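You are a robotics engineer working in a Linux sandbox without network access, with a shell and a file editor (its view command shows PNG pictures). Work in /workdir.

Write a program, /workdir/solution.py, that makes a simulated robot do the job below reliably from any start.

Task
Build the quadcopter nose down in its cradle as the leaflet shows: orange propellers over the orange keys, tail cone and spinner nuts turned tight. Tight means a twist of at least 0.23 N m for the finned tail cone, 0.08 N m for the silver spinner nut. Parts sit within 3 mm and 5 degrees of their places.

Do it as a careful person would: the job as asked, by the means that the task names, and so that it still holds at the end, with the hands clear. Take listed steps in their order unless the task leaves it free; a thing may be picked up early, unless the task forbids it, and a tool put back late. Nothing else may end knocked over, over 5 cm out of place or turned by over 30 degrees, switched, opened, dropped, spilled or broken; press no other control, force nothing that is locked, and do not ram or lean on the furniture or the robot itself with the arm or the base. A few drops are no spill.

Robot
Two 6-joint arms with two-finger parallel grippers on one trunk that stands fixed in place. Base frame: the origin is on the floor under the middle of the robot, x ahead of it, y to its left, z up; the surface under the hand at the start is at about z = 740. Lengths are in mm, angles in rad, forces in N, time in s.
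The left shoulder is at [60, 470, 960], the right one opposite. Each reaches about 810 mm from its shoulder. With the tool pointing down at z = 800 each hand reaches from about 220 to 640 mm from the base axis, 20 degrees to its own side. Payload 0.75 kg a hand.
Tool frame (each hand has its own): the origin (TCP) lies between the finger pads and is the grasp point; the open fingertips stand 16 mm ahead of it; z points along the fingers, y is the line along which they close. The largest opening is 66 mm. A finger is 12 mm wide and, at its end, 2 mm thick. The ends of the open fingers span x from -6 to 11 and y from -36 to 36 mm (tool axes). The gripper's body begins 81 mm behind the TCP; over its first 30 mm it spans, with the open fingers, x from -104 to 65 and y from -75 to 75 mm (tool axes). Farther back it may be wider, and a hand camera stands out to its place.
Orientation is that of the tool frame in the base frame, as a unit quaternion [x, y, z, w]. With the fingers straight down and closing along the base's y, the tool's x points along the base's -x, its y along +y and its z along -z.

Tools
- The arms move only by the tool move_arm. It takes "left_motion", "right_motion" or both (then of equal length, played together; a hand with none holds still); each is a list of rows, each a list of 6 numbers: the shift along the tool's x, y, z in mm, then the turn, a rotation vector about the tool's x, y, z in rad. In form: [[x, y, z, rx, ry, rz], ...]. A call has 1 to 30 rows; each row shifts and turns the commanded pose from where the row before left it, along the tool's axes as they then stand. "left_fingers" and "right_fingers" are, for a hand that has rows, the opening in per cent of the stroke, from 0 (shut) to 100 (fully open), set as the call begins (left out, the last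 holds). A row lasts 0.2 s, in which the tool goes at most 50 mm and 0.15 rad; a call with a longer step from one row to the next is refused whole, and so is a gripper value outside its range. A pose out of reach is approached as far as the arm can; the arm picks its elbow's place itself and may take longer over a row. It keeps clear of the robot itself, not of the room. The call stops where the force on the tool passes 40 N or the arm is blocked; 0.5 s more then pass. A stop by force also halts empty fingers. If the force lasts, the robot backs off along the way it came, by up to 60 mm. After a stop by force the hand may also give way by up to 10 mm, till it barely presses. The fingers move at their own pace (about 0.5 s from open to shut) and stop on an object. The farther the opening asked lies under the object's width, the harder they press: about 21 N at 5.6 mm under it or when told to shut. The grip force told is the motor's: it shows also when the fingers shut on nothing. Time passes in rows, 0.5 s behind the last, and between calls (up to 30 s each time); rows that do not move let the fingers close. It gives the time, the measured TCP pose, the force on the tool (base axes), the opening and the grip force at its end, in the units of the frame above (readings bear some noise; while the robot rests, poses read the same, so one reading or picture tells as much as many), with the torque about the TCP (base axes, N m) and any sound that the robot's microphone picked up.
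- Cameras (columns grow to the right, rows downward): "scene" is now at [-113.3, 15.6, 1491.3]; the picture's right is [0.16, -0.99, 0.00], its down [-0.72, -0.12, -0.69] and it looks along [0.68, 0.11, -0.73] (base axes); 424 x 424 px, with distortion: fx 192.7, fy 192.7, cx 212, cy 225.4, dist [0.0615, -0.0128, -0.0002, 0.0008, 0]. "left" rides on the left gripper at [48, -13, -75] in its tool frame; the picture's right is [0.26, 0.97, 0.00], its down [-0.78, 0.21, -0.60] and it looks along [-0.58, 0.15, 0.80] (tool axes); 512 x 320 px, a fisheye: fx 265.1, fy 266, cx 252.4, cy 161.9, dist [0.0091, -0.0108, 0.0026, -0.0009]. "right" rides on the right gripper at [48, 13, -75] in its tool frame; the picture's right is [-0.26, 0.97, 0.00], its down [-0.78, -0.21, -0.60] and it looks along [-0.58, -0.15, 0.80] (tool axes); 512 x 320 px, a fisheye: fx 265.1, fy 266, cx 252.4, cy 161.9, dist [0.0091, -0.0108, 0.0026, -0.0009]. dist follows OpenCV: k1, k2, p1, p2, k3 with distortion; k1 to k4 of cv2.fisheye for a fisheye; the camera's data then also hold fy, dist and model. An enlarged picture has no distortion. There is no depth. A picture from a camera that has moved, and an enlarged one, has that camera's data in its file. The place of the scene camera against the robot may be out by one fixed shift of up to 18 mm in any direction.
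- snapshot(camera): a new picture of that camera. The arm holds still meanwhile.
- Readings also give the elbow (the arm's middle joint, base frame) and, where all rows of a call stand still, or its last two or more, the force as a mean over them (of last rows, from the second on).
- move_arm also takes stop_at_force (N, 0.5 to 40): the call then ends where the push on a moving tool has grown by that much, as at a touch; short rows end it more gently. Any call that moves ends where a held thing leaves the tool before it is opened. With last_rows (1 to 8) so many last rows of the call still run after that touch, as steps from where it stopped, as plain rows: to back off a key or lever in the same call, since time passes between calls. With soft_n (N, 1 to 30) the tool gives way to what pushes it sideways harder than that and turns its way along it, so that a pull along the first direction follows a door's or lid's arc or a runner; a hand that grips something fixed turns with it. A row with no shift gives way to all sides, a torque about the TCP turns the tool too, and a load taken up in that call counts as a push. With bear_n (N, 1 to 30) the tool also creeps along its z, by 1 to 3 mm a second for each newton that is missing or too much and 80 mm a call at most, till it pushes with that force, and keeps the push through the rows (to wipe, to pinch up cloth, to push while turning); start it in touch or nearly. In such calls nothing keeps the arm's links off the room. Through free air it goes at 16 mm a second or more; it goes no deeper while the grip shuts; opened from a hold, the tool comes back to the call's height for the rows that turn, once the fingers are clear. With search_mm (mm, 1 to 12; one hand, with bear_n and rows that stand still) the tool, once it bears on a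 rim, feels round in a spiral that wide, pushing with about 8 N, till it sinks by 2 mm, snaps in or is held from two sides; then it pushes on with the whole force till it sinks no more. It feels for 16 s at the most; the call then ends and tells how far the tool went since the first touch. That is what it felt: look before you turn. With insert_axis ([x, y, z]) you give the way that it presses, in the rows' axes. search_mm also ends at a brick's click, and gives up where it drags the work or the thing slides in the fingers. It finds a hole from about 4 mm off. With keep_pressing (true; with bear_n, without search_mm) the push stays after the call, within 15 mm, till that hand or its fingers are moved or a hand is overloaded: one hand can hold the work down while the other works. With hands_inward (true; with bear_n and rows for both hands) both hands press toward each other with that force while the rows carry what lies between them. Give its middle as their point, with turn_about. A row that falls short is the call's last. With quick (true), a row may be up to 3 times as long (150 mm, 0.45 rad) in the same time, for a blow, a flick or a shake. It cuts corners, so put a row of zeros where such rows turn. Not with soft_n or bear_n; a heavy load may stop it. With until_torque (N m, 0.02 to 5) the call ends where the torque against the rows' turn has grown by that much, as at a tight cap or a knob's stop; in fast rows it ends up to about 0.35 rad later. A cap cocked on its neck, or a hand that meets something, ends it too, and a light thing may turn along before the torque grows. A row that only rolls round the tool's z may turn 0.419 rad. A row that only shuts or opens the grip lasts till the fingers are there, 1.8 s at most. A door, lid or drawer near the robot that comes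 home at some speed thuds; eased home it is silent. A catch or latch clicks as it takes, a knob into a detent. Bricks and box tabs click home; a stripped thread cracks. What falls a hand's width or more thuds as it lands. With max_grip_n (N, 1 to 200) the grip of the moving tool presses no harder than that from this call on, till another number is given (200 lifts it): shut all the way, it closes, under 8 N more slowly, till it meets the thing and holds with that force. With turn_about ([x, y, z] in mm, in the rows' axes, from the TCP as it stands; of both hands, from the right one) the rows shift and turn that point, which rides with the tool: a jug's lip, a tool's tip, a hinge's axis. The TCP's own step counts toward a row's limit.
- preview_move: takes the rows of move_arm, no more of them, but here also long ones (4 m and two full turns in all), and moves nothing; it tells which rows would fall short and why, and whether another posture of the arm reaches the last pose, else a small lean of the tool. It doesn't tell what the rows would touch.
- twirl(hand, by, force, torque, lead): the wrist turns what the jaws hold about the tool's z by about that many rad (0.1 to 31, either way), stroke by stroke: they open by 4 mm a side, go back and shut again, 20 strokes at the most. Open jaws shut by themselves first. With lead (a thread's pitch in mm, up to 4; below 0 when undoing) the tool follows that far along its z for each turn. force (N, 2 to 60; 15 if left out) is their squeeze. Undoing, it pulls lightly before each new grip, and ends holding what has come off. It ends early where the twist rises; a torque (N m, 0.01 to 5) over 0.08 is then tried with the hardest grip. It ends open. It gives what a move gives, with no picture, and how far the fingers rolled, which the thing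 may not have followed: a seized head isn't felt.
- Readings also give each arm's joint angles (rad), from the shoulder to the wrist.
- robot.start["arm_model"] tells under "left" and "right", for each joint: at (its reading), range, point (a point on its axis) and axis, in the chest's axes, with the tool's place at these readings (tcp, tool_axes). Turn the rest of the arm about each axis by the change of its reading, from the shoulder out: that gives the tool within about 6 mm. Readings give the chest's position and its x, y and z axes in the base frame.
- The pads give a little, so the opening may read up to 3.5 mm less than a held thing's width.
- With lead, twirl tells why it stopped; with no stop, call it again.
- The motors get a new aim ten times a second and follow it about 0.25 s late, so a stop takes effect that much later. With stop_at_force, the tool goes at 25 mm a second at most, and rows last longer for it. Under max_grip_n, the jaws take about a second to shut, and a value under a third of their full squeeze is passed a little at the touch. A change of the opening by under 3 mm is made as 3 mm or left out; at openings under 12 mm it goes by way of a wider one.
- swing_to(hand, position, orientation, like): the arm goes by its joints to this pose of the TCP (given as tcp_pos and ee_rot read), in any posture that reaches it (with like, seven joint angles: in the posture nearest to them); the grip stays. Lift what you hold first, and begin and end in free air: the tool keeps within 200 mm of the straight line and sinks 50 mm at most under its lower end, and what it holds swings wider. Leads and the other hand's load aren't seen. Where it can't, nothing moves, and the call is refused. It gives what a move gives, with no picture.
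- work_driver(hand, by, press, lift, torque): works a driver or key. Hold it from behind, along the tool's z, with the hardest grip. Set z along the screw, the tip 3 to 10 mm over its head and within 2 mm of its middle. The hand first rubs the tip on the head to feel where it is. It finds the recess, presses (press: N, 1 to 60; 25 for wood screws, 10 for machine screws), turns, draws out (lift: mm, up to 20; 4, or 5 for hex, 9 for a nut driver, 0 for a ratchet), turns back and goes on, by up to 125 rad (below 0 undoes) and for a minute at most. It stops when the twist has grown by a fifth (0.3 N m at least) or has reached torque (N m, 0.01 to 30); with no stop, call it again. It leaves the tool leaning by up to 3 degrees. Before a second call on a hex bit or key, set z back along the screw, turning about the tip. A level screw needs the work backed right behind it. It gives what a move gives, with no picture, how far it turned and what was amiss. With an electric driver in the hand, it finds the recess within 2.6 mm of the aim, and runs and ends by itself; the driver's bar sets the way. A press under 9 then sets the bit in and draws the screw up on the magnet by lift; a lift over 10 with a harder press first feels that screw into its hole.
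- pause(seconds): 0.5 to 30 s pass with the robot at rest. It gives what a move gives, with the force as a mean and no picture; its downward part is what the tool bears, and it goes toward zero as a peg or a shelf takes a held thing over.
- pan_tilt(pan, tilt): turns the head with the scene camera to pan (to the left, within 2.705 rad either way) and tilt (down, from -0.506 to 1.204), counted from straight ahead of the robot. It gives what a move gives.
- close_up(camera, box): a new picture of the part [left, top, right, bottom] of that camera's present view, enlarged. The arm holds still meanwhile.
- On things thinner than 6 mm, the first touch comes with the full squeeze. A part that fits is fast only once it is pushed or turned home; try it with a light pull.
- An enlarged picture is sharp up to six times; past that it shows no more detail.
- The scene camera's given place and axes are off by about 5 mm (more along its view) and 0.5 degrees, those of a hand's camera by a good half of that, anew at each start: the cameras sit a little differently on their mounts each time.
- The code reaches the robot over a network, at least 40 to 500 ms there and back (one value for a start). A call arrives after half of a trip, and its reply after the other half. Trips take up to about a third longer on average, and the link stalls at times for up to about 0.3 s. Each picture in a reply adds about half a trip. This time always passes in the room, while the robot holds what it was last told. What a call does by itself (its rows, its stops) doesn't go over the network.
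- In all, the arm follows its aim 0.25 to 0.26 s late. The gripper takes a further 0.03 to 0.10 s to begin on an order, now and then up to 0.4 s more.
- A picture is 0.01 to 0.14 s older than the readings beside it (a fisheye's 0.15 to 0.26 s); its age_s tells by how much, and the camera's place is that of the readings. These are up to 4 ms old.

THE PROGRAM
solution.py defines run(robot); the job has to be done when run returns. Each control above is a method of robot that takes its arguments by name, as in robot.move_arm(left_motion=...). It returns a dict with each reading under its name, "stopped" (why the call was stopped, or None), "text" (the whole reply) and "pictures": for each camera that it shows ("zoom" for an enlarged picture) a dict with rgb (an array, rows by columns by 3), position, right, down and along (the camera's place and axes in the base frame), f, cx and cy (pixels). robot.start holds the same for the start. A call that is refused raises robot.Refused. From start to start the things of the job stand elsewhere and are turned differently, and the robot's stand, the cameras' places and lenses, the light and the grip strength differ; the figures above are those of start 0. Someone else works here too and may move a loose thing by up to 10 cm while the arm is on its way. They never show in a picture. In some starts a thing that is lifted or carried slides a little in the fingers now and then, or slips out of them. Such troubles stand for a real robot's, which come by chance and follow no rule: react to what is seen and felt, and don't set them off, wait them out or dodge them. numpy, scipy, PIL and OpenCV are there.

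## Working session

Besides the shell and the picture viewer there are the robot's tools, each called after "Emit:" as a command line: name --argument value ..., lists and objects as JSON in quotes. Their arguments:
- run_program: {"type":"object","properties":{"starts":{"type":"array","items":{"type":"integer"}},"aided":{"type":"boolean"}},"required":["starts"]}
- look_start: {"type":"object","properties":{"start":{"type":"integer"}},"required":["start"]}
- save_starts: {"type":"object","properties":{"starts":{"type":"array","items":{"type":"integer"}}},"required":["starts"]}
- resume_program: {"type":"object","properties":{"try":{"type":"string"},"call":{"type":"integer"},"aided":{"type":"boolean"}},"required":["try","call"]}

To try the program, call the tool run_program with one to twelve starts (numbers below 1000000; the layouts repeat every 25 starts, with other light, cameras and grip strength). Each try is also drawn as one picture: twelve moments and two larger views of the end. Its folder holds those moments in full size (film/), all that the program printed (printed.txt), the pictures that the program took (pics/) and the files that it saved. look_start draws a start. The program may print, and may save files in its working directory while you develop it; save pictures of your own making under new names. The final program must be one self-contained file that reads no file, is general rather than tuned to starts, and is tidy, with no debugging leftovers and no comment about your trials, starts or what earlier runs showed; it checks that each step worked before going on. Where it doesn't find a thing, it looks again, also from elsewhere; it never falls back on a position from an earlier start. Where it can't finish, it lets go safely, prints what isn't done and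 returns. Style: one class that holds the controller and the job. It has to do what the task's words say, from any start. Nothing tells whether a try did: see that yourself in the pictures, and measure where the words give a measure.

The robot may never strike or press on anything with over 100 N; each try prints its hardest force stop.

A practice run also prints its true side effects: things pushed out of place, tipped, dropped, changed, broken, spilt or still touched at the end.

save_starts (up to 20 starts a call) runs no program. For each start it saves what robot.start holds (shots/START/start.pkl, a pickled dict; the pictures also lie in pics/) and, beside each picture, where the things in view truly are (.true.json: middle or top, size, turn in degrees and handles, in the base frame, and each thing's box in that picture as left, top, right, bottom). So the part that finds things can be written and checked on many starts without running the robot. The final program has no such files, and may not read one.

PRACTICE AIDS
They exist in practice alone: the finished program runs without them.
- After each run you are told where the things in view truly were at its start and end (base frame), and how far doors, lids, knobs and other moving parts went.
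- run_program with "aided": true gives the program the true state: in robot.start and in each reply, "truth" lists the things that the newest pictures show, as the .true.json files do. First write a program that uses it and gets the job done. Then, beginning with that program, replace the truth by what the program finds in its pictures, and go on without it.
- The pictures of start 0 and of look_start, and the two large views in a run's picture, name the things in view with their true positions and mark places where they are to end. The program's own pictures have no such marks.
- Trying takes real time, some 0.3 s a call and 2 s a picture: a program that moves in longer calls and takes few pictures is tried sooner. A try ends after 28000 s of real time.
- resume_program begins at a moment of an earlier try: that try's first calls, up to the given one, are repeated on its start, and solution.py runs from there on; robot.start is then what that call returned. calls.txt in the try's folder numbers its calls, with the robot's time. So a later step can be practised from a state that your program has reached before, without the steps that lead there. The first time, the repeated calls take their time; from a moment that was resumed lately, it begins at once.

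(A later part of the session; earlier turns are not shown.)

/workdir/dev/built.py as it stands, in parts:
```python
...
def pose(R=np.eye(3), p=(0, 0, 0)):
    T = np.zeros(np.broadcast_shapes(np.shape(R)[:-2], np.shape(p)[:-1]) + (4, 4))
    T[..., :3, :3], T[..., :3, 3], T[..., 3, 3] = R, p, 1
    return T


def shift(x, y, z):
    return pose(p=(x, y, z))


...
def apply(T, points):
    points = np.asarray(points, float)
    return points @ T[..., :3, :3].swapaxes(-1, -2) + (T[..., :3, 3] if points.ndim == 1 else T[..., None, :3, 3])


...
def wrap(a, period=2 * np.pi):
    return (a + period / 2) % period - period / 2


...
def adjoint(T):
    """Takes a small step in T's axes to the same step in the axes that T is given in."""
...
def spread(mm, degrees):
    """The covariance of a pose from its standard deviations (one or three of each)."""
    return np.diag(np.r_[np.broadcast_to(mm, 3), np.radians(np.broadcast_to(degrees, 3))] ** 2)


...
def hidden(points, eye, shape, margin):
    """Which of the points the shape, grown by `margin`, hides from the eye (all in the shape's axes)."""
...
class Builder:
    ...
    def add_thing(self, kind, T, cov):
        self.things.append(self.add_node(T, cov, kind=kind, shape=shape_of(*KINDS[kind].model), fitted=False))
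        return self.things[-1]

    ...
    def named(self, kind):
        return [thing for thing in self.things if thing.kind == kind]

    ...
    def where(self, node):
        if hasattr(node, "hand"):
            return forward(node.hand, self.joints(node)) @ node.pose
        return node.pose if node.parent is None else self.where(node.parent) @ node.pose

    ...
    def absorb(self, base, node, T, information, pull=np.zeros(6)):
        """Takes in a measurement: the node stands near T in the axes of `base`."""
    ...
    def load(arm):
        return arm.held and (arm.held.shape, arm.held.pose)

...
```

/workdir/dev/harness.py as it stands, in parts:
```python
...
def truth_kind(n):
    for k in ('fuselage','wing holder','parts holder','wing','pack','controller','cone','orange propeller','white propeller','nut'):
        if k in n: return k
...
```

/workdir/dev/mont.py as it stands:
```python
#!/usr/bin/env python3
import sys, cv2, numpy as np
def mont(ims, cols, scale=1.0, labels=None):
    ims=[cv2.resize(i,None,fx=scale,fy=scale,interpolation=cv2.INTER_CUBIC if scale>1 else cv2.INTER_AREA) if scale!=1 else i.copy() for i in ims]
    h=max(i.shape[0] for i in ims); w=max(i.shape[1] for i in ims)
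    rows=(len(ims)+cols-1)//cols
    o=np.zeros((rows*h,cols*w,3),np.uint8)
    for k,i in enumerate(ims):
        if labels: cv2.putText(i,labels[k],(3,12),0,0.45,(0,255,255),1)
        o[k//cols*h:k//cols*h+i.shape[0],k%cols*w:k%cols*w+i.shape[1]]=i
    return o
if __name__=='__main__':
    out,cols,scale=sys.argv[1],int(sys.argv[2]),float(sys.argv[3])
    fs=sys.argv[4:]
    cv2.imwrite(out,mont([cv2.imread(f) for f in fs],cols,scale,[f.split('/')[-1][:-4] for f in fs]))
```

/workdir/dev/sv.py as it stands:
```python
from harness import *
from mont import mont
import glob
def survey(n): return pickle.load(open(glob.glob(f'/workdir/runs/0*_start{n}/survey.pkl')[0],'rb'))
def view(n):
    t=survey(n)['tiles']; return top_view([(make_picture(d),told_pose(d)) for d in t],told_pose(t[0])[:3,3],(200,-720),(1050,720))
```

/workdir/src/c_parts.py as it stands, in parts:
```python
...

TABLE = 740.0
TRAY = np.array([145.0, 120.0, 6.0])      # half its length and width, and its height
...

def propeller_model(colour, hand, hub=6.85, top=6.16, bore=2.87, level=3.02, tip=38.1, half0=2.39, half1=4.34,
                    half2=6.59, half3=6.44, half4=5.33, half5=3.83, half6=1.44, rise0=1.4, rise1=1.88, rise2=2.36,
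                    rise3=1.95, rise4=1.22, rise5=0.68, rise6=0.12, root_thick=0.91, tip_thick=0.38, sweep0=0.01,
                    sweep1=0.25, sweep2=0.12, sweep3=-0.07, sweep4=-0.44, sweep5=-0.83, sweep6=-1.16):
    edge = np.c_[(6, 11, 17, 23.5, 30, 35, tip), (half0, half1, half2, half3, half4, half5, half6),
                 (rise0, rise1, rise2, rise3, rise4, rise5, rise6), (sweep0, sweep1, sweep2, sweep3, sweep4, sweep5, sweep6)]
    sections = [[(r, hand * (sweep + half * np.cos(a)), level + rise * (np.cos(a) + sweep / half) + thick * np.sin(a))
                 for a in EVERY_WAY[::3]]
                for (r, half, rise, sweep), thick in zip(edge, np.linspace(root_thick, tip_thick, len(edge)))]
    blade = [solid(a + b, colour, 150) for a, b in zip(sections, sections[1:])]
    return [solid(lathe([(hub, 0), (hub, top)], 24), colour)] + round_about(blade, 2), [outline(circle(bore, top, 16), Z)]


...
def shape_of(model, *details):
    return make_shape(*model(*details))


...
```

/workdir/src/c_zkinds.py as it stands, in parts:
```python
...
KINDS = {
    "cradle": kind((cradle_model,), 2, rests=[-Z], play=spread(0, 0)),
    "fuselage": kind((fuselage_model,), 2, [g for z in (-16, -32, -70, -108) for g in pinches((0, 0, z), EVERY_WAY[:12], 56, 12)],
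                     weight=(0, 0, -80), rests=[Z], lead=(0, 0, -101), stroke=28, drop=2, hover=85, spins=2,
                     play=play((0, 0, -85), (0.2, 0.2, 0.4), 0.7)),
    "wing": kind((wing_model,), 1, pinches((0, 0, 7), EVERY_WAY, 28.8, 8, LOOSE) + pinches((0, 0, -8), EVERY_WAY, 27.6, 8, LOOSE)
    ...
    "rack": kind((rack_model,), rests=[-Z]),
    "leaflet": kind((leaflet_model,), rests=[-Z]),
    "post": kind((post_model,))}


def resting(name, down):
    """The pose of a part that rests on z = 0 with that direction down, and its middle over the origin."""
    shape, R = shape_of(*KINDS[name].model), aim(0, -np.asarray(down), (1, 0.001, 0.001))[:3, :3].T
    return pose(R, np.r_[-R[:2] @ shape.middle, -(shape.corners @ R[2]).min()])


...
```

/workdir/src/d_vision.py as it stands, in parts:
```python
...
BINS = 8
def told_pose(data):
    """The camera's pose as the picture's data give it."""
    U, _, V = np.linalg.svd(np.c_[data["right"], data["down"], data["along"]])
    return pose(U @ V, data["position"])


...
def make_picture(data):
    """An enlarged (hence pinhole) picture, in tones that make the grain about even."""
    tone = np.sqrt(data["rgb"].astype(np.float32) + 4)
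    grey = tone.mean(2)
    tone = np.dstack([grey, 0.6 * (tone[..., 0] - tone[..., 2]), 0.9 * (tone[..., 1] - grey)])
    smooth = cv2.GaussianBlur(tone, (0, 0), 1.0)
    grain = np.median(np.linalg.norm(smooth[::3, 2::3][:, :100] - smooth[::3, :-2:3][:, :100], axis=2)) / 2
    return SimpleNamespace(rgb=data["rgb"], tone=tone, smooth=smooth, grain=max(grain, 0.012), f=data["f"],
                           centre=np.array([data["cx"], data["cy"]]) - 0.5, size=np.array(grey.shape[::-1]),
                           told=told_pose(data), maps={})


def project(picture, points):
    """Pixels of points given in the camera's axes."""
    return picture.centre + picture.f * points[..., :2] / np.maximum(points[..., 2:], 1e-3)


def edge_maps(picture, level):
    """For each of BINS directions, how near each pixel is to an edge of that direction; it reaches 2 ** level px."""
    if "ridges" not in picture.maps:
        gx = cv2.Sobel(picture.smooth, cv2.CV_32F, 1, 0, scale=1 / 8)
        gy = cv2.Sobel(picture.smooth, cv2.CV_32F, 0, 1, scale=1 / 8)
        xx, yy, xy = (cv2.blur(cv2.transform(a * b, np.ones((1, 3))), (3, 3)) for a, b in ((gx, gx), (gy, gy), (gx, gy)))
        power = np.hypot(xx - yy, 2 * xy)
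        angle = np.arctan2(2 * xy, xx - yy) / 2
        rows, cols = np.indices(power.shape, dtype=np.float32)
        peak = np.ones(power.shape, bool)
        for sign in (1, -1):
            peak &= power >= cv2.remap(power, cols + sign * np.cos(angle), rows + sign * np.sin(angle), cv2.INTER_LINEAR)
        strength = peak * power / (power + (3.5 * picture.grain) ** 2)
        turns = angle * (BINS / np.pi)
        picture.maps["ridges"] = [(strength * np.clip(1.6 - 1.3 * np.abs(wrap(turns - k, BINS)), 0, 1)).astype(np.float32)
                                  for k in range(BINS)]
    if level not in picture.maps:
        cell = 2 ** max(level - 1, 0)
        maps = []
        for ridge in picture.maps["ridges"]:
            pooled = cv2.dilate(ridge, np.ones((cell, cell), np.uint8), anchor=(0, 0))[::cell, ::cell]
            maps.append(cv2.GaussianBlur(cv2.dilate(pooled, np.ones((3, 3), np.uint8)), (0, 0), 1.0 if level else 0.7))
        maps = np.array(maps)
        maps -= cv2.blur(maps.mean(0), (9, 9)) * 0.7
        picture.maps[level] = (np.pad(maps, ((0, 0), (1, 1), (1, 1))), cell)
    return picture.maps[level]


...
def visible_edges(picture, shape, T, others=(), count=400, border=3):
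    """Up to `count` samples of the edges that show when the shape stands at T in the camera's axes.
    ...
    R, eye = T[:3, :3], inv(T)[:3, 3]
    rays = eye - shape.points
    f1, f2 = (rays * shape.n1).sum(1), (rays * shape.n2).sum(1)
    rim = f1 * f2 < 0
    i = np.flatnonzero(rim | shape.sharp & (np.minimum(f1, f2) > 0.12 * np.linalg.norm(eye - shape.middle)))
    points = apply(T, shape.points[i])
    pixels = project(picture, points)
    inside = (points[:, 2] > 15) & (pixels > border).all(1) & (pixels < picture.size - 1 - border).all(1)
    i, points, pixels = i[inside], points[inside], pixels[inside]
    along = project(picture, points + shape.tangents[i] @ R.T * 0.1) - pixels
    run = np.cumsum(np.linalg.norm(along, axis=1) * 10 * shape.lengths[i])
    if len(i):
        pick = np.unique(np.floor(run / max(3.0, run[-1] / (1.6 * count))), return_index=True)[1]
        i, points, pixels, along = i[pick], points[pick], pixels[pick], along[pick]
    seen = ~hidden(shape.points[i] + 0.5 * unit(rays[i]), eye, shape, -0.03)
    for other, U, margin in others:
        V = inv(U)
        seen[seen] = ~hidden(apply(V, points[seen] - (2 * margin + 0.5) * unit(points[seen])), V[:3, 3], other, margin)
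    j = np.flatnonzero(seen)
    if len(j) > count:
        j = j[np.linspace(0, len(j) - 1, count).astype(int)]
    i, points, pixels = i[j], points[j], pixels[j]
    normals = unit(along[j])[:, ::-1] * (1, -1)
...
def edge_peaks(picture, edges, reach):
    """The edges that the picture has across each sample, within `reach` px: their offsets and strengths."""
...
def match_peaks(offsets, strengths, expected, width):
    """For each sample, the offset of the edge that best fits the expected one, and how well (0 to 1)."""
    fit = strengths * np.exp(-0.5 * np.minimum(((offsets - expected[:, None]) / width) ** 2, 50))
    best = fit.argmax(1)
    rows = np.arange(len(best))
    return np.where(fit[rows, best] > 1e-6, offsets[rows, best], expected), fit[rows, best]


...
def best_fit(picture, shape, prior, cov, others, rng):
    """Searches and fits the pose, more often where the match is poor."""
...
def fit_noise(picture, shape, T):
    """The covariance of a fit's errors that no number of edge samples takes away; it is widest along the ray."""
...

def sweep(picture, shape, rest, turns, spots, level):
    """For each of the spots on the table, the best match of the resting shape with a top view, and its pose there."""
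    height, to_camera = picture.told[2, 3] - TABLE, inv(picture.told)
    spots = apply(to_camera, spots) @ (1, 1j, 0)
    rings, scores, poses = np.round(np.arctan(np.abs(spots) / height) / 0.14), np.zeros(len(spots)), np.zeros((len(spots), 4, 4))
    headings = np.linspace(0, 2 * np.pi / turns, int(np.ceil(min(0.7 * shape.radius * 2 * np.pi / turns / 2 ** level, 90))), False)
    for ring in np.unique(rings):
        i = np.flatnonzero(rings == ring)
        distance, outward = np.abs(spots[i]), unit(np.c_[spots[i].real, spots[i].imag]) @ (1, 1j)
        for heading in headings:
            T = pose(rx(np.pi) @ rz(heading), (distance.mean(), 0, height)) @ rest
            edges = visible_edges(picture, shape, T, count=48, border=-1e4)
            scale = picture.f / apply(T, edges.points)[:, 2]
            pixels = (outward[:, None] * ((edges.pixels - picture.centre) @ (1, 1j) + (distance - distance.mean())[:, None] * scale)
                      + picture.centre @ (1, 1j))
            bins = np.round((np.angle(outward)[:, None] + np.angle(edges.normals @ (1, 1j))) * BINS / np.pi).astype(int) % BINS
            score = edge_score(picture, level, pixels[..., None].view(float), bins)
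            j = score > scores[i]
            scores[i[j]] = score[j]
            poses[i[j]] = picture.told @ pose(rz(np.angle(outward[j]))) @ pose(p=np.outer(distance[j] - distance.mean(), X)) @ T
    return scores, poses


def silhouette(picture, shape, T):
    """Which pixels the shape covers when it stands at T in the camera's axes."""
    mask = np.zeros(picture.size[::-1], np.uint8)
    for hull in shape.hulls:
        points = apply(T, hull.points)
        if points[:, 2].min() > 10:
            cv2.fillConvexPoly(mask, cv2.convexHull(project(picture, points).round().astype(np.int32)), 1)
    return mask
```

View /workdir/v/a.png

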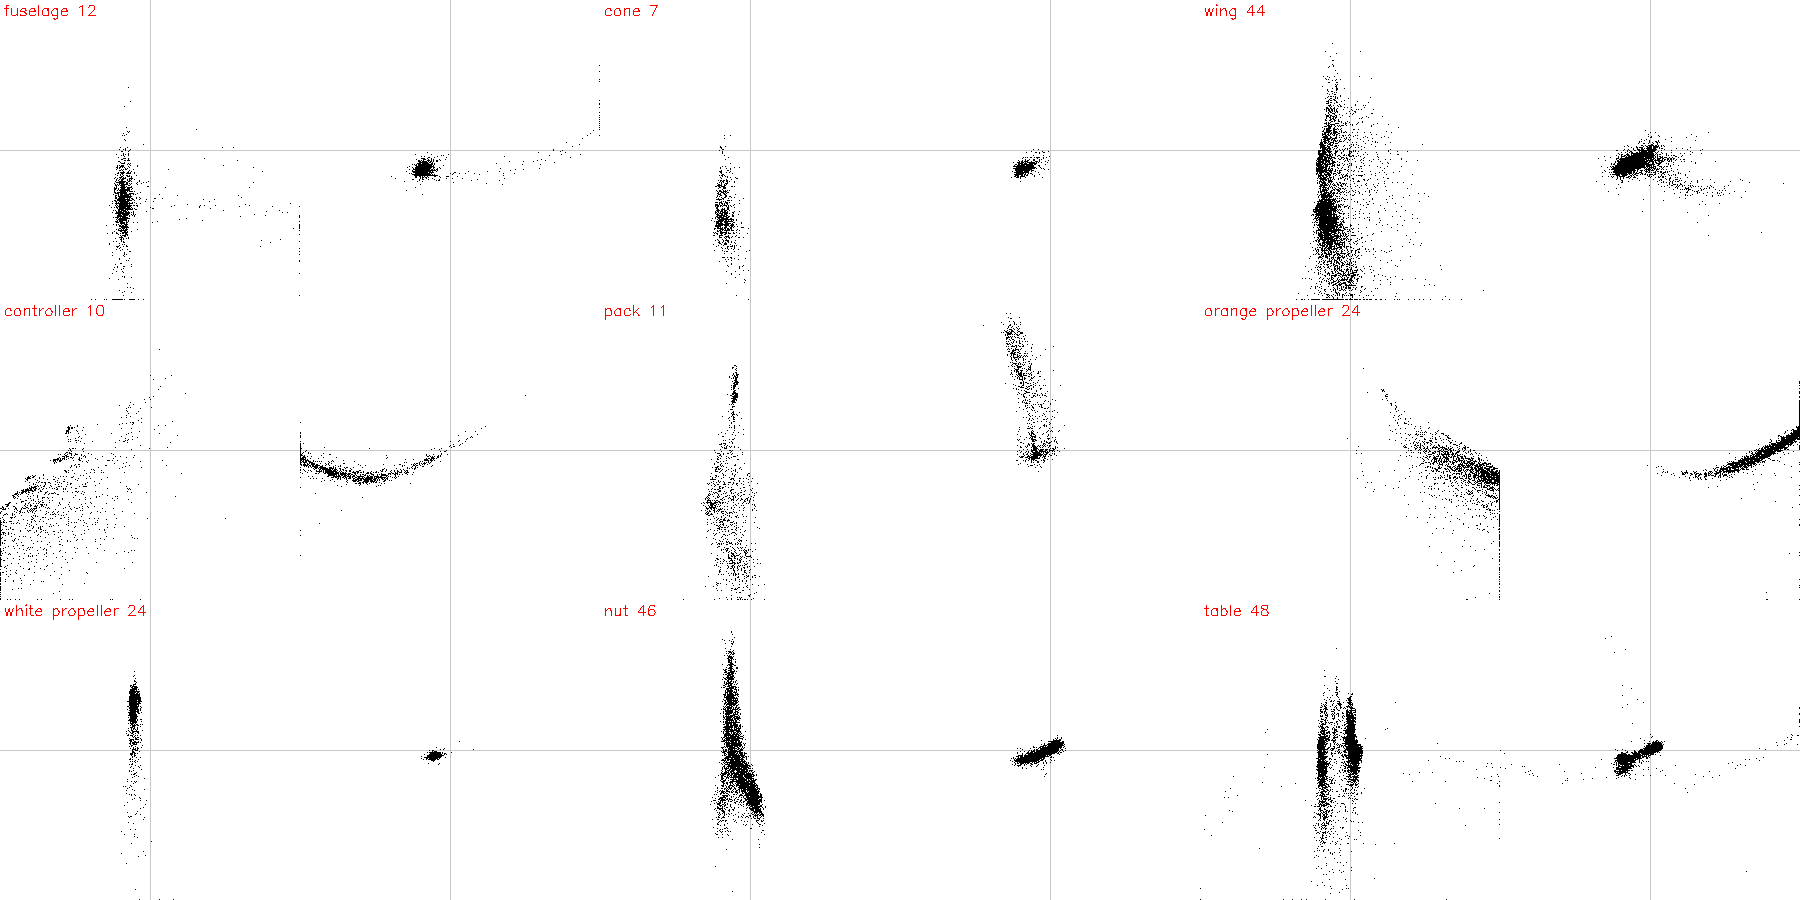

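```bash
cd /workdir/dev; export OPENBLAS_NUM_THREADS=1; python - <<'E'
f='/workdir/src/d_vision.py'; s=open(f).read()
i=s.index('def silhouette')
s=s[:i]+'''def silhouette(picture, shape, T, thinnest=0):
    """Which pixels the shape's solids, but for thin plates, cover when it stands at T in the camera's axes."""
    mask = np.zeros(picture.size[::-1], np.uint8)
    for hull in shape.hulls:
        points = apply(T, hull.points)
        if points[:, 2].min() > 10 and hull.high[2] - hull.low[2] > thinnest:
            cv2.fillConvexPoly(mask, cv2.convexHull(project(picture, points).round().astype(np.int32)), 1)
    return mask


def explain(picture, shape, T):
    """Wipes the edges of a known thing from those that are searched."""
    mask = silhouette(picture, shape, T, 8)
    columns, rows = visible_edges(picture, shape, T, count=5000).pixels.round().astype(int).T
    mask[rows, columns] = 1
    mask = cv2.dilate(mask, cv2.getStructuringElement(cv2.MORPH_ELLIPSE, (7, 7)))
    picture.maps = {"ridges": [ridge * (1 - mask) for ridge in ridges(picture)]}


def tint_share(picture, pixels, tint):
    """The share of these pixels that have the tint."""
    logs = np.log(picture.rgb[pixels[:, 1], pixels[:, 0]].clip(0) + 6.0)
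    light = logs.mean(1) - np.log(np.median(picture.rgb[::8, ::8][picture.covered[::8, ::8]]) + 6)
    warm, green = logs[:, 0] - logs[:, 2], logs[:, 1] - logs.mean(1)
    return {"green": green > 0.12, "blue": warm < -0.45, "orange": warm > 0.65, "dark": (light < -0.15) & (warm < 0.08),
            "white": (light > 0.2) & (warm < 0.3), "grey": np.abs(warm + 0.05) < 0.15}[tint].mean()
'''
old=s[s.index('def edge_maps'):s.index('    if level not in picture.maps:')]
new='''def ridges(picture):
    """The picture's thin edges, for each of BINS directions."""
'''+old[old.index('    if "ridges" not in'):]+'''    return picture.maps["ridges"]


def edge_maps(picture, level):
    """For each of BINS directions, how near each pixel is to an edge of that direction; it reaches 2 ** level px."""
'''
s=s.replace(old,new).replace('for ridge in picture.maps["ridges"]:\n            pooled','for ridge in ridges(picture):\n            pooled')
open(f,'w').write(s)

f='/workdir/src/c_zkinds.py'; s=open(f).read()
s=s.replace('''    "post": kind((post_model,))}
''','''    "post": kind((post_model,))}

# What there is to find, in the order of the search: how many, and which tint they have over what share of them.
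STOCK = {"leaflet": (1, "white", 0.3), "cradle": (1, "grey", 0.3), "rack": (1, "grey", 0.7), "tray": (1, "grey", 0.6),
         "fuselage": (1, "dark", 0.6), "pack": (1, "green", 0.15), "controller": (1, "blue", 0.4), "cone": (1, "dark", 0.7),
         "wing": (4, "dark", 0.55), "orange propeller": (2, "orange", 0.45), "white propeller": (2, "white", 0.35),
         "nut": (4, "grey", 0.35)}
''')
s=s.replace('rests=[Z], lead=(0, 0, -101)','rests=[Z, Y, (0.7, 0.7, 0), (-0.7, 0.7, 0)], lead=(0, 0, -101)')
open(f,'w').write(s)
E
cat > ../src/f_zfind.py <<'E'

    # ---- finding

    def missing(self, kind):
        return STOCK[kind][0] - len(self.named(kind))

    def ground(self, spots):
        """The spots (x, y), at the height of the table or of the plate that lies there."""
        spots = np.c_[spots[:, :2], np.full(len(spots), TABLE)]
        for thing in self.things:
            if thing.kind in ("tray", "rack", "cradle"):
                plate, local = thing.shape.hulls[0], apply(inv(self.where(thing)), spots)
                spots[(np.abs(local[:, :2]) < plate.high[:2]).all(1), 2] = TABLE + plate.high[2]
        return spots

    def candidates(self, picture, kind):
        """The poses at which the kind matches the top view's unexplained edges best."""
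        part, shape = KINDS[kind], shape_of(*KINDS[kind].model)
        level = int(np.clip(np.log2(shape.radius / 3), 1, 3 + (shape.radius > 100)))
        pitch = 0.75 * 2 ** level
        spots = np.mgrid[NEAR_EDGE:FAR_EDGE:pitch, -SIDE_EDGE:SIDE_EDGE:pitch].reshape(2, -1).T
        found = []
        for down, rise in itertools.product(part.rests, (0, 12) if "propeller" in kind else (0,)):
            rest, places = shift(0, 0, rise) @ resting(kind, down), self.ground(spots)
            middles = project(picture, apply(inv(picture.told), places + apply(rest, shape.middle)))
            i = np.flatnonzero(((middles > 0) & (middles < picture.size - 1)).all(1))
            columns, rows = middles[i].astype(int).T
            busy = cv2.blur(sum(ridges(picture)), (int(1.5 * shape.radius) + 4,) * 2) * picture.covered
            scores, poses = sweep(picture, shape, rest, len(part.turns) if tuple(down[:2]) == (0, 0) else 1,
                                  places[i[busy[rows, columns] > 0.3 / shape.radius]], level)
            for _ in range((self.missing(kind) + 3) * bool(len(scores))):
                best = poses[scores.argmax()]
                found.append((scores.max(), best))
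                scores[np.linalg.norm(apply(poses, shape.middle) - apply(best, shape.middle), axis=1) < 2.5 * pitch] = 0
        return [T for score, T in sorted(found, key=lambda item: -item[0])[:3 * self.missing(kind) + 4] if score > 0.15]

    def weigh(self, picture, kind, T, screens):
        """Fits the kind near a pose at which it rests, and rates how surely it is there."""
        shape, to_camera, loose = shape_of(*KINDS[kind].model), inv(picture.told), hasattr(KINDS[kind], "lead")
        A, best = adjoint(inv(T) @ pose(p=apply(T, shape.middle))), None
        reach = np.clip(shape.radius / 12, 2, 8)
        for rise, lean in ((1, 1), (6, 12)) if loose else ((12, 0.5),):
            cov = A @ spread((reach, reach, rise), (lean, lean, 400 / (shape.radius + 10))) @ A.T
            fit = best_fit(picture, shape, to_camera @ T, cov, screens, self.rng)
            if fit and (best is None or fit.quality > best.quality + 0.04):
                best = fit
        if best:
            best.rest = T
        return best

    def rate(self, picture, kind, fit, screens):
        shape, (_, tint, share) = shape_of(*KINDS[kind].model), STOCK[kind]
        edges = visible_edges(picture, shape, fit.pose, screens)
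        pixels = np.argwhere(silhouette(picture, shape, fit.pose))[:, ::-1]
        if len(edges.index) < 12 or not len(pixels):
            return 0
        fits = match_peaks(*edge_peaks(picture, edges, 3), np.zeros(len(edges.index)), 1.2)[1]
        columns, rows = edges.pixels.round().astype(int).T
        fresh = cv2.dilate(sum(ridges(picture)), np.ones((5, 5), np.uint8))[rows, columns] > 0
        whole = len(visible_edges(picture, shape, fit.pose, border=-1e4).index)
        fit.details = (fits.mean(), (fits * fresh).mean(), len(fits) / whole, tint_share(picture, pixels, tint))  # DEV
        return ((fits * (0.3 + 0.7 * fresh)).mean() * min(1.3 * len(fits) / whole, 1) ** 0.5
                * min(tint_share(picture, pixels, tint) / share, 1) ** 0.5)

    def scan(self, camera, picture):
        """Adds those of the missing things that show in the camera's top view."""
        to_camera, turn = inv(picture.told), inv(self.where(camera)) @ picture.told
        screens = [(shape, to_camera @ T, margin) for shape, T, margin in self.screens(camera)]
        for shape, T, _ in screens:
            explain(picture, shape, T)
        for kind in filter(self.missing, STOCK):
            fits = [self.weigh(picture, kind, T, screens) for T in self.candidates(picture, kind)]
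            fits = [fit for fit in fits if fit]
            while fits and self.missing(kind):
                rates = [self.rate(picture, kind, fit, screens) for fit in fits]
                fit = fits.pop(np.argmax(rates))
                self.rated(picture, kind, fit, max(rates), sorted(rates)[:-1])  # DEV
                if max(rates) < 0.42:
                    break
                thing = self.add_found(camera, kind, fit, turn @ fit.pose, fit_noise(picture, shape_of(*KINDS[kind].model), fit.pose))
                screens.append((thing.shape, fit.pose, 0.3))
                explain(picture, thing.shape, fit.pose)

    def add_found(self, camera, kind, fit, T, noise):
        A = adjoint(inv(fit.rest) @ pose(p=apply(fit.rest, shape_of(*KINDS[kind].model).middle)))
        rise, lean = (6, 8) if hasattr(KINDS[kind], "lead") else (0.8, 0.15)
        thing = self.add_thing(kind, fit.rest, A @ spread((50, 50, rise), (lean, lean, 40)) @ A.T)
        soften = np.linalg.inv(np.eye(6) + fit.information @ noise)
        self.absorb(camera, thing, T, soften @ fit.information, soften @ fit.pull)
        return thing

    def rated(self, *details):   # DEV
        pass   # DEV
E
sed -i 's/^TABLE = 740.0/TABLE, NEAR_EDGE, FAR_EDGE, SIDE_EDGE = 740.0, 205.0, 860.0, 720.0/' ../src/c_parts.py
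cat > t21.py <<'E'
from sv import *
class Stub:
    def __init__(s,n):
        d=pickle.load(open(f'/workdir/shots/{n}/start.pkl','rb')); s.start=d
class D(Dev):
    def rated(s,pic,kind,fit,rate,rest):
        W=pic.told@fit.pose; s.out.append((kind,rate,apply(W,shape_of(*KINDS[kind].model).middle),fit,rest[-1] if rest else 0))
ims=[]
for n in map(int,sys.argv[1:]):
    t0=time.process_time(); b=D(Stub(n)); b.out=[]; sv=survey(n)
    b.scene.pose=told_pose(sv['tiles'][0])
    for a in b.arms: a.read=aim((270, -430 * SIDE[a.hand], 1120), (0.25, 0, -1), -X)
    p=view(n); b.scan(b.scene,p); tr=[(truth_kind(t['name']),np.array(t['centre']),t['tilt']) for t in sv['truth'].values()]
    fu=[b.where(t) for t in b.named('fuselage')]; off=apply(fu[0],b.named('fuselage')[0].shape.middle)-[c for k,c,_ in tr if k=='fuselage'][0]
    line=[]; used=set()
    for kind,rate,m,fit,nxt in b.out:
        ds=[(np.linalg.norm((m-off-c)[:2]),i) for i,(k,c,_) in enumerate(tr) if k==kind]
        d,i=min(ds) if ds else (0,-1); ok=d<18
        if ok and rate>=.42: used.add(i)
        line.append(f"{kind[:4]} {rate:.2f}"+('' if ok else '!FALSE')+(f"{np.array(fit.details)}" if (not ok or rate<.55) and rate>0 else '')+(f'(next {nxt:.2f})' if nxt>.3 and STOCK[kind][0]==1 and 0 else ''))
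    print(n,f'{time.process_time()-t0:.0f}s',' '.join(line),'MISSED',[(k,c,t) for i,(k,c,t) in enumerate(tr) if i not in used and k in KINDS],flush=True)
    im=(255*(p.rgb[...,::-1].clip(0,255)/255.)**.7).astype(np.uint8)
    for kind,rate,m,fit,nxt in b.out:
        for (u,v),k in zip(project(p,apply(fit.pose,fit.edges.points))+.5,fit.fits): im[int(v),int(u)]=((0,255,0) if k>0.35 else (0,0,255)) if rate>=.42 else (255,0,255)
    cv2.imwrite(f'/workdir/v/s{n}.png',im[200:])
E
ls ../shots | tr '\n' ' '; python t21.py 0 1 2 3 4 5 > /tmp/a.txt 2>&1 & python t21.py 6 7 8 9 10 11 > /tmp/b.txt 2>&1; wait; cat /tmp/a.txt /tmp/b.txt
```

```text
0 1 10 11 12 13 14 15 16 17 18 19 2 20 21 22 23 24 3 4 5 6 7 8 9 0 35s leaf 0.25[0.59 0.58 1.   0.06] crad 0.89 rack 0.79 tray 0.91 fuse 0.87 pack 0.88 cont 0.87 cone 0.84 wing 0.84 wing 0.82 wing 0.81 wing 0.52[0.66 0.62 0.83 0.37] oran 0.97 oran 0.96 whit 0.98 whit 0.98 nut 0.83!FALSE[0.84 0.83 1.   1.  ] nut 0.80 nut 0.79!FALSE[0.8  0.78 1.   1.  ] nut 0.78!FALSE[0.78 0.78 1.   1.  ] MISSED [('nut', array([ 599., -335.,  749.]), 0), ('nut', array([ 400., -314.,  749.]), 0), ('nut', array([ 413., -254.,  755.]), 0)]
1 32s leaf 0.40[0.41 0.39 1.   0.54] crad 0.89 rack 0.80 tray 0.86 fuse 0.87 pack 0.65 cont 0.82 cone 0.85 wing 0.86 wing 0.74 wing 0.72 wing 0.49!FALSE[0.52 0.48 1.   0.78] oran 0.94 oran 0.00!FALSE whit 0.98 whit 0.97 nut 0.84!FALSE[0.84 0.84 1.   0.95] nut 0.83!FALSE[0.83 0.83 1.   0.99] nut 0.81!FALSE[0.81 0.81 1.   0.5 ] nut 0.80!FALSE[0.8  0.8  1.   0.98] MISSED [('orange propeller', array([ 438., -324.,  761.]), 0), ('wing', array([560., 165., 785.]), 4), ('nut', array([ 422., -238.,  749.]), 0), ('nut', array([ 343., -291.,  755.]), 0), ('nut', array([ 376., -232.,  749.]), 0), ('nut', array([ 759., -357.,  749.]),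 0)]
2 28s leaf 0.46[0.51 0.5  1.   0.25] crad 0.38[0.41 0.37 1.   0.92] rack 0.80 tray 0.72 fuse 0.83 pack 0.00!FALSE cont 0.83 cone 0.82 wing 0.85 wing 0.72 wing 0.31!FALSE[0.59 0.54 1.   0.17] oran 0.00!FALSE whit 0.98 whit 0.98 nut 0.81!FALSE[0.81 0.81 1.   0.9 ] nut 0.78!FALSE[0.78 0.78 1.   0.87] nut 0.69!FALSE[0.71 0.68 1.   0.63] nut 0.67 MISSED [('pack', array([592., -51., 770.]), 0), ('wing', array([545., 264., 775.]), 9), ('orange propeller', array([ 373., -140.,  761.]), 0), ('orange propeller', array([ 423., -141.,  761.]), 0), ('wing', array([597., 181., 775.]), 9), ('nut', array([472., -67., 749.]), 0), ('nut', array([525.,  -7., 749.]), 0), ('nut', array([487.,  -1., 749.]), 0)]
3 30s leaf 0.43[0.44 0.43 1.   0.88] crad 0.86 rack 0.75 tray 0.65 fuse 0.83 pack 0.86 cont 0.77 cone 0.80 wing 0.84 wing 0.82 wing 0.80 wing 0.49!FALSE[0.59 0.57 1.   0.4 ] oran 0.93 oran 0.86 whit 0.96 whit 0.90 nut 0.88 nut 0.77!FALSE[0.77 0.77 1.   1.  ] nut 0.72!FALSE[0.73 0.71 1.   0.99] nut 0.70!FALSE[0.72 0.69 1.   0.66] MISSED [('wing', array([356., 328., 777.]), 13), ('nut', array([ 346., -113.,  749.]), 0), ('nut', array([ 335., -160.,  755.]), 0), ('nut', array([ 516., -367.,  755.]), 0)]
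4 31s leaf 0.44[0.45 0.43 1.   0.37] crad 0.84 rack 0.78 tray 0.75 fuse 0.86 pack 0.79 cont 0.73 cone 0.82 wing 0.81 wing 0.80 wing 0.69 wing 0.34!FALSE[0.47 0.45 1.   0.31] oran 0.97 oran 0.97 whit 0.98 whit 0.97 nut 0.84!FALSE[0.84 0.84 1.   0.8 ] nut 0.82!FALSE[0.83 0.81 1.   0.58] nut 0.80!FALSE[0.81 0.79 1.   0.51] nut 0.80 MISSED [('wing', array([473.,  72., 778.]), 14), ('nut', array([321.,   5., 749.]), 0), ('nut', array([389., -29., 749.]), 0), ('nut', array([ 267., -187.,  747.]), 90)]
5 31s leaf 0.36[0.37 0.36 1.   0.76] crad 0.91 rack 0.72 tray 0.75 fuse 0.89 pack 0.80 cont 0.71 cone 0.81 wing 0.82 wing 0.81 wing 0.74 wing 0.54[0.74 0.63 0.95 0.36] oran 0.98 oran 0.97 whit 0.99 whit 0.98 nut 0.84!FALSE[0.85 0.84 1.   0.91] nut 0.83!FALSE[0.83 0.83 1.   0.81] nut 0.82!FALSE[0.82 0.82 1.   0.84] nut 0.81!FALSE[0.81 0.81 1.   0.78] MISSED [('nut', array([ 587., -142.,  749.]), 0), ('nut', array([ 289., -564.,  749.]), 0), ('nut', array([ 574., -224.,  749.]), 0), ('nut', array([ 435., -500.,  749.]), 0)]
6 35s leaf 0.26[0.36 0.35 1.   0.16] crad 0.85 rack 0.78 tray 0.82 fuse 0.73 pack 0.74 cont 0.83 cone 0.84 wing 0.80 wing 0.76 wing 0.73 wing 0.00!FALSE oran 0.93 oran 0.92 whit 0.98 whit 0.98 nut 0.67 nut 0.65 nut 0.65 nut 0.55!FALSE[0.85 0.85 1.   0.15] MISSED [('wing', array([365., 206., 775.]), 9), ('nut', array([ 471., -268.,  755.]), 0)]
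7 30s leaf 0.42[0.44 0.41 1.   0.7 ] crad 0.90 rack 0.79 tray 0.85 fuse 0.89 pack 0.80 cont 0.84 cone 0.81 wing 0.77 wing 0.73 wing 0.73 wing 0.71!FALSE[0.73 0.7  1.   0.76] oran 0.95 oran 0.26[0.87 0.   0.92 0.94] whit 0.97 whit 0.96 nut 0.79!FALSE[0.8  0.78 1.   0.49] nut 0.77 nut 0.73 nut 0.72!FALSE[0.72 0.72 1.   0.37] MISSED [('orange propeller', array([ 380., -291.,  761.]), 0), ('wing', array([535., 174., 777.]), 13), ('nut', array([ 261., -131.,  749.]), 0), ('nut', array([ 443., -547.,  749.]), 0)]
8 30s leaf 0.31[0.54 0.54 1.   0.1 ] crad 0.87 rack 0.75 tray 0.77 fuse 0.88 pack 0.78 cont 0.83 cone 0.80 wing 0.74 wing 0.70 wing 0.66 wing 0.15!FALSE[0.53 0.5  1.   0.05] oran 0.97 oran 0.89 whit 0.98 whit 0.98 nut 0.72 nut 0.70!FALSE[0.71 0.69 1.   0.45] nut 0.55 nut 0.55[0.82 0.82 1.   0.16] MISSED [('wing', array([486., 421., 787.]), 0), ('nut', array([284., -65., 755.]), 0)]
9 31s leaf 0.18[0.54 0.52 1.   0.04] crad 0.85 rack 0.80 tray 0.78 fuse 0.89 pack 0.75 cont 0.82 cone 0.82 wing 0.80 wing 0.76 wing 0.71 wing 0.68 oran 0.95 oran 0.93 whit 0.96 whit 0.95 nut 0.89 nut 0.85 nut 0.81!FALSE[0.81 0.8  1.   0.68] nut 0.80!FALSE[0.81 0.79 1.   0.71] MISSED [('nut', array([288.,  61., 749.]), 0), ('nut', array([469., 111., 757.]), 0)]
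10 32s leaf 0.47[0.48 0.47 1.   0.55] crad 0.87 rack 0.78 tray 0.81 fuse 0.71 pack 0.72 cont 0.81 cone 0.81 wing 0.79 wing 0.78 wing 0.72 wing 0.66 oran 0.97 oran 0.95 whit 0.98 whit 0.97 nut 0.83 nut 0.78 nut 0.75 nut 0.74 MISSED []
11 31s leaf 0.52[0.52 0.52 1.   0.37] crad 0.33[0.34 0.33 1.   0.91] rack 0.78 tray 0.80 fuse 0.86 pack 0.77 cont 0.77 cone 0.82 wing 0.80 wing 0.73 wing 0.45!FALSE[0.56 0.55 1.   0.36] wing 0.32!FALSE[0.48 0.47 0.79 0.26] oran 0.89 oran 0.87 whit 0.96 whit 0.95 nut 0.77!FALSE[0.81 0.75 1.   0.92] nut 0.75!FALSE[0.76 0.74 1.   0.93] nut 0.72!FALSE[0.74 0.71 1.   0.83] nut 0.71 MISSED [('wing', array([561., 247., 775.]), 9), ('wing', array([580., 175., 775.]), 9), ('nut', array([ 265., -343.,  749.]), 0), ('nut', array([ 374., -383.,  749.]), 0), ('nut', array([580.,  29., 749.]), 0)]
```

```bash
cd /workdir/v; python -c "
import cv2,numpy as np
cv2.imwrite('a.png',np.vstack([cv2.imread(f's{n}.png') for n in (2,7)]))"
```

```text
(no output)
```

View /workdir/v/a.png

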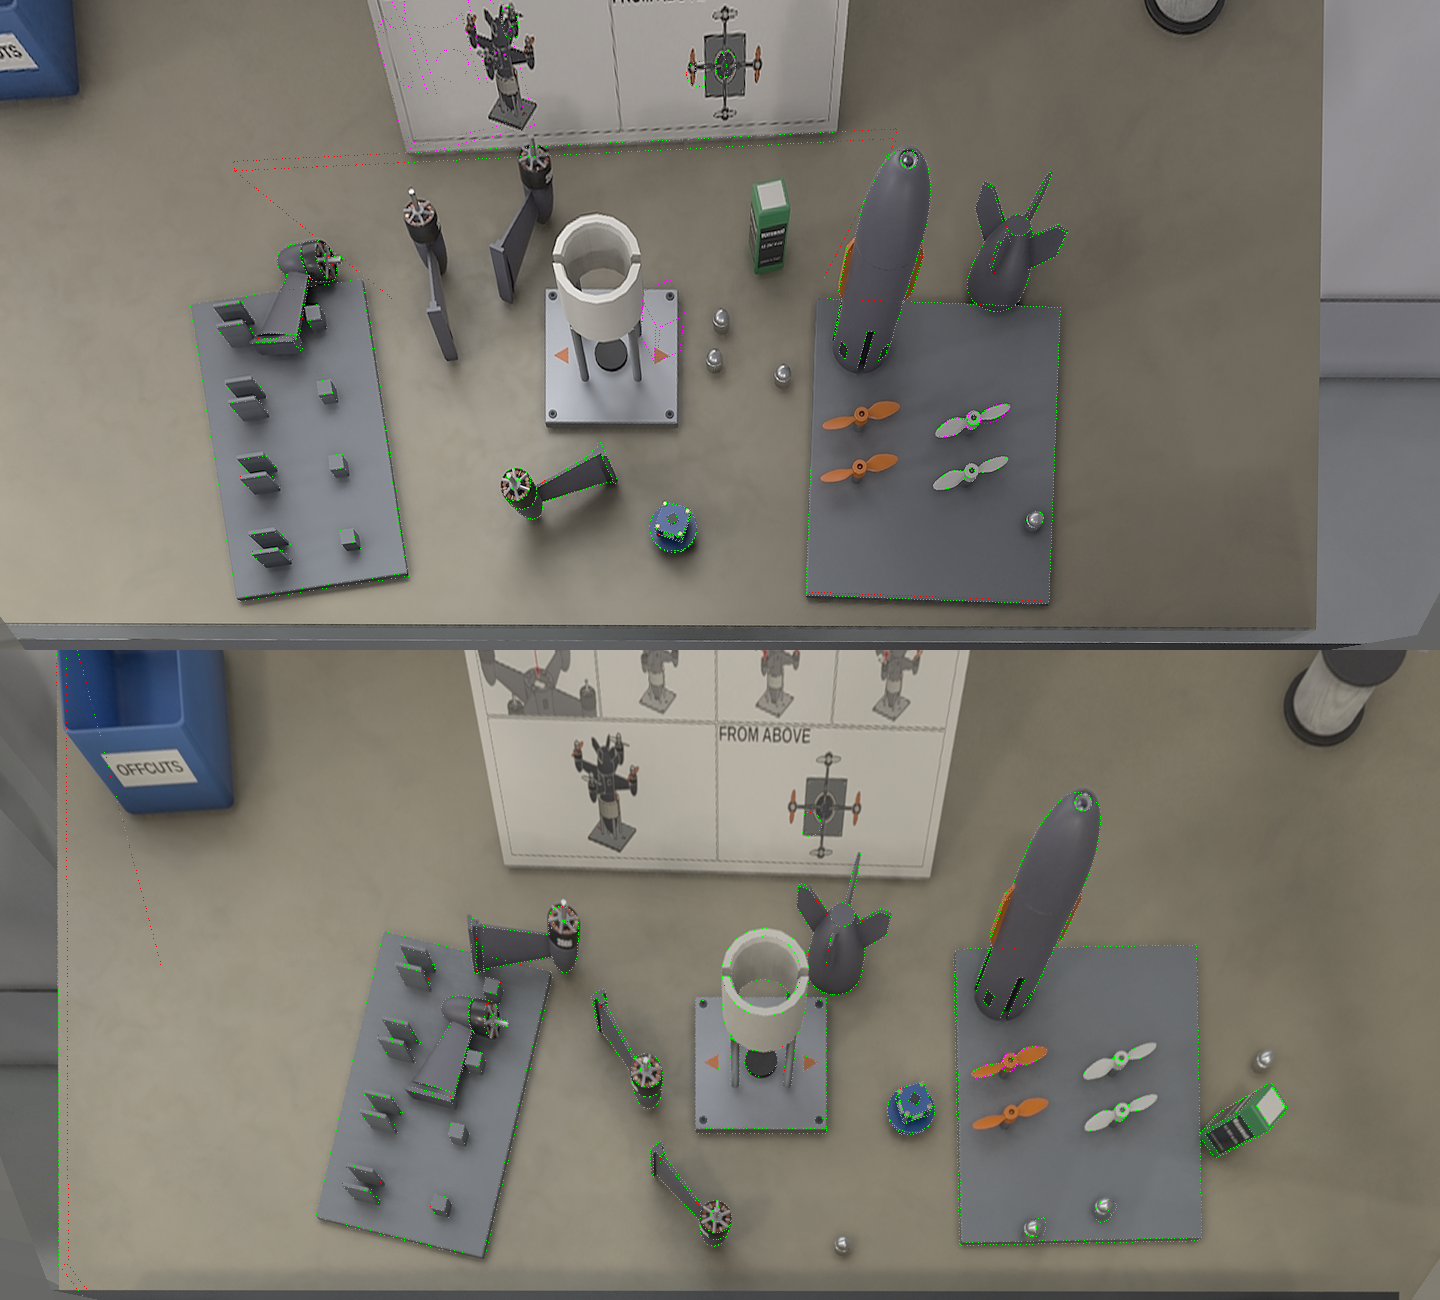

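```bash
cd /workdir/dev; export OPENBLAS_NUM_THREADS=1; python - <<'E'
f='/workdir/src/d_vision.py'; s=open(f).read()
s=s.replace('def sweep(picture, shape, rest, turns, spots, level):','def sweep(picture, shape, rest, turns, spots, level, swivel):')
s=s.replace('''and its pose there."""
    height''','''and its pose there.

    Its x may point away from the base's x by `swivel` at most."""
    height''')
s=s.replace('''            j = score > scores[i]
''','''            j = (score > scores[i]) & (np.abs(wrap(heading - np.angle(outward) - np.pi / 2)) <= swivel)
''')
s=s.replace('''    seen = ~hidden(shape.points[i] + 0.5''','''    seen = ~hidden(shape.points[i] + 0.5''')
s=s.replace('''    i, points, pixels = i[inside], points[inside], pixels[inside]
''','''    if picture.covered is not None and border > 0:
        inside[inside] = picture.covered[tuple(pixels[inside].astype(int).T[::-1])]
    i, points, pixels = i[inside], points[inside], pixels[inside]
''')
s=s.replace("told=told_pose(data), maps={})","told=told_pose(data), maps={}, covered=None)")
s=s.replace('''"grey": np.abs(warm + 0.05) < 0.15}''','''"grey": np.abs(warm + 0.05) < 0.15, "pale": light > -0.3}''')
open(f,'w').write(s)
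f='/workdir/src/c_zkinds.py'; s=open(f).read()
s=s.replace('"leaflet": (1, "white", 0.3)','"leaflet": (1, "pale", 0.5)').replace('"leaflet": kind((leaflet_model,), rests=[-Z])','"leaflet": kind((leaflet_model,), rests=[-Z], swivel=0.4)')
open(f,'w').write(s)
f='/workdir/src/f_zfind.py'; s=open(f).read()
s=s.replace("0.3 / shape.radius]], level)","0.3 / shape.radius]], level, getattr(part, \"swivel\", 4))")
s=s.replace("axis=1) < 2.5 * pitch] = 0","axis=1) < np.clip(shape.radius / 3, 8, 25)] = 0")
s=s.replace("[:3 * self.missing(kind) + 4] if","[:2 * self.missing(kind) + 3] if")
i=s.index("        for kind in filter(self.missing, STOCK):"); j=s.index("    def add_found")
s=s[:i]+'''        for kind in STOCK:
            count = 0
            while self.missing(kind) not in (0, count):
                count = self.missing(kind)
                fits = list(filter(None, (self.weigh(picture, kind, T, screens) for T in self.candidates(picture, kind))))
                while fits and self.missing(kind):
                    rates = [self.rate(picture, kind, fit, screens) for fit in fits]
                    fit = fits.pop(np.argmax(rates))
                    self.rated(picture, kind, fit, max(rates), sorted(rates)[:-1])  # DEV
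                    if max(rates) < (0.3 if kind == "leaflet" else 0.42 if count == self.missing(kind) else 0.62):
                        break
                    thing = self.add_found(camera, kind, fit, turn @ fit.pose, fit_noise(picture, shape_of(*KINDS[kind].model), fit.pose))
                    screens.append((thing.shape, fit.pose, 0.3))
                    explain(picture, thing.shape, fit.pose)
                    fit.taken = True  # DEV

'''+s[j:]
open(f,'w').write(s)
E
sed -i 's/(200,-720),(1050,720)/(200,-720),(1200,720)/' sv.py
sed -i 's/if ok and rate>=.42: used.add(i)/tk=hasattr(fit,"taken")\n        if ok and tk: used.add(i)\n        if ok and tk and rate>.62: continue/; s/f"{kind\[:4\]} {rate:.2f}"+/("" if tk else "~")+f"{kind[:4]} {rate:.2f}"+/; s/if rate>=.42 else (255/if hasattr(fit,"taken") else (255/; s/im\[200:\]/im[350:]/' t21.py
python t21.py 0 1 2 3 4 5 > /tmp/a.txt 2>&1 & python t21.py 6 7 8 9 10 11 > /tmp/b.txt 2>&1; wait; cat /tmp/a.txt /tmp/b.txt
```

```text
0 29s ~oran 0.00!FALSE ~oran 0.00!FALSE ~nut 0.60 MISSED [('orange propeller', array([403., -62., 761.]), 0)]
1 27s ~wing 0.47!FALSE[0.49 0.45 1.   0.99] wing 0.46!FALSE[0.49 0.44 1.   0.99] ~oran 0.00!FALSE nut 0.65!FALSE[0.66 0.65 1.   0.92] MISSED [('orange propeller', array([ 438., -324.,  761.]), 0), ('wing', array([560., 165., 785.]), 4), ('orange propeller', array([ 488., -327.,  761.]), 0), ('nut', array([ 759., -357.,  749.]), 0)]
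2 24s ~oran 0.00!FALSE ~oran 0.00!FALSE nut 0.67!FALSE[0.67 0.67 1.   1.  ] MISSED [('orange propeller', array([ 423., -141.,  761.]), 0), ('nut', array([ 328., -311.,  755.]), 0)]
3 23s nut 0.74!FALSE[0.75 0.74 1.   0.9 ] MISSED [('nut', array([ 335., -160.,  755.]), 0)]
4 27s ~wing 0.46!FALSE[0.47 0.45 1.   0.6 ] wing 0.45!FALSE[0.45 0.44 1.   0.73] nut 0.78!FALSE[0.78 0.78 1.   0.58] MISSED [('wing', array([473.,  72., 778.]), 14), ('nut', array([ 267., -187.,  747.]), 90)]
5 26s ~wing 0.58 wing 0.56 MISSED []
6 32s ~wing 0.52[0.87 0.87 1.   0.2 ] wing 0.52[0.87 0.87 1.   0.2 ] ~nut 0.55 MISSED []
7 27s ~oran 0.00!FALSE ~oran 0.00!FALSE ~nut 0.61 MISSED [('orange propeller', array([ 380., -291.,  761.]), 0)]
8 31s ~wing 0.43!FALSE[0.44 0.43 1.   0.73] wing 0.43!FALSE[0.43 0.42 1.   0.73] ~oran 0.00!FALSE ~oran 0.00!FALSE nut 0.73!FALSE[0.78 0.78 0.79 0.31] ~nut 0.59 nut 0.59 ~nut 0.56 nut 0.56 MISSED [('wing', array([486., 421., 787.]), 0), ('orange propeller', array([422., -87., 761.]), 0), ('nut', array([384.,  52., 749.]), 0)]
9 24s pack 0.76!FALSE[0.76 0.76 1.   0.48] ~nut 0.39[0.8  0.22 0.81 0.35] nut 0.60 MISSED [('pack', array([ 357., -250.,  776.]), 0)]
10 23s  MISSED []
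11 22s  MISSED []
```

```bash
cd /workdir/v; python -c "
import cv2,numpy as np
I=[cv2.imread(f's{n}.png')[60:640,150:1150] for n in (1,4,8,9)]
cv2.imwrite('a.png',np.vstack([np.hstack(I[:2]),np.hstack(I[2:])]))"
```

```text
(no output)
```

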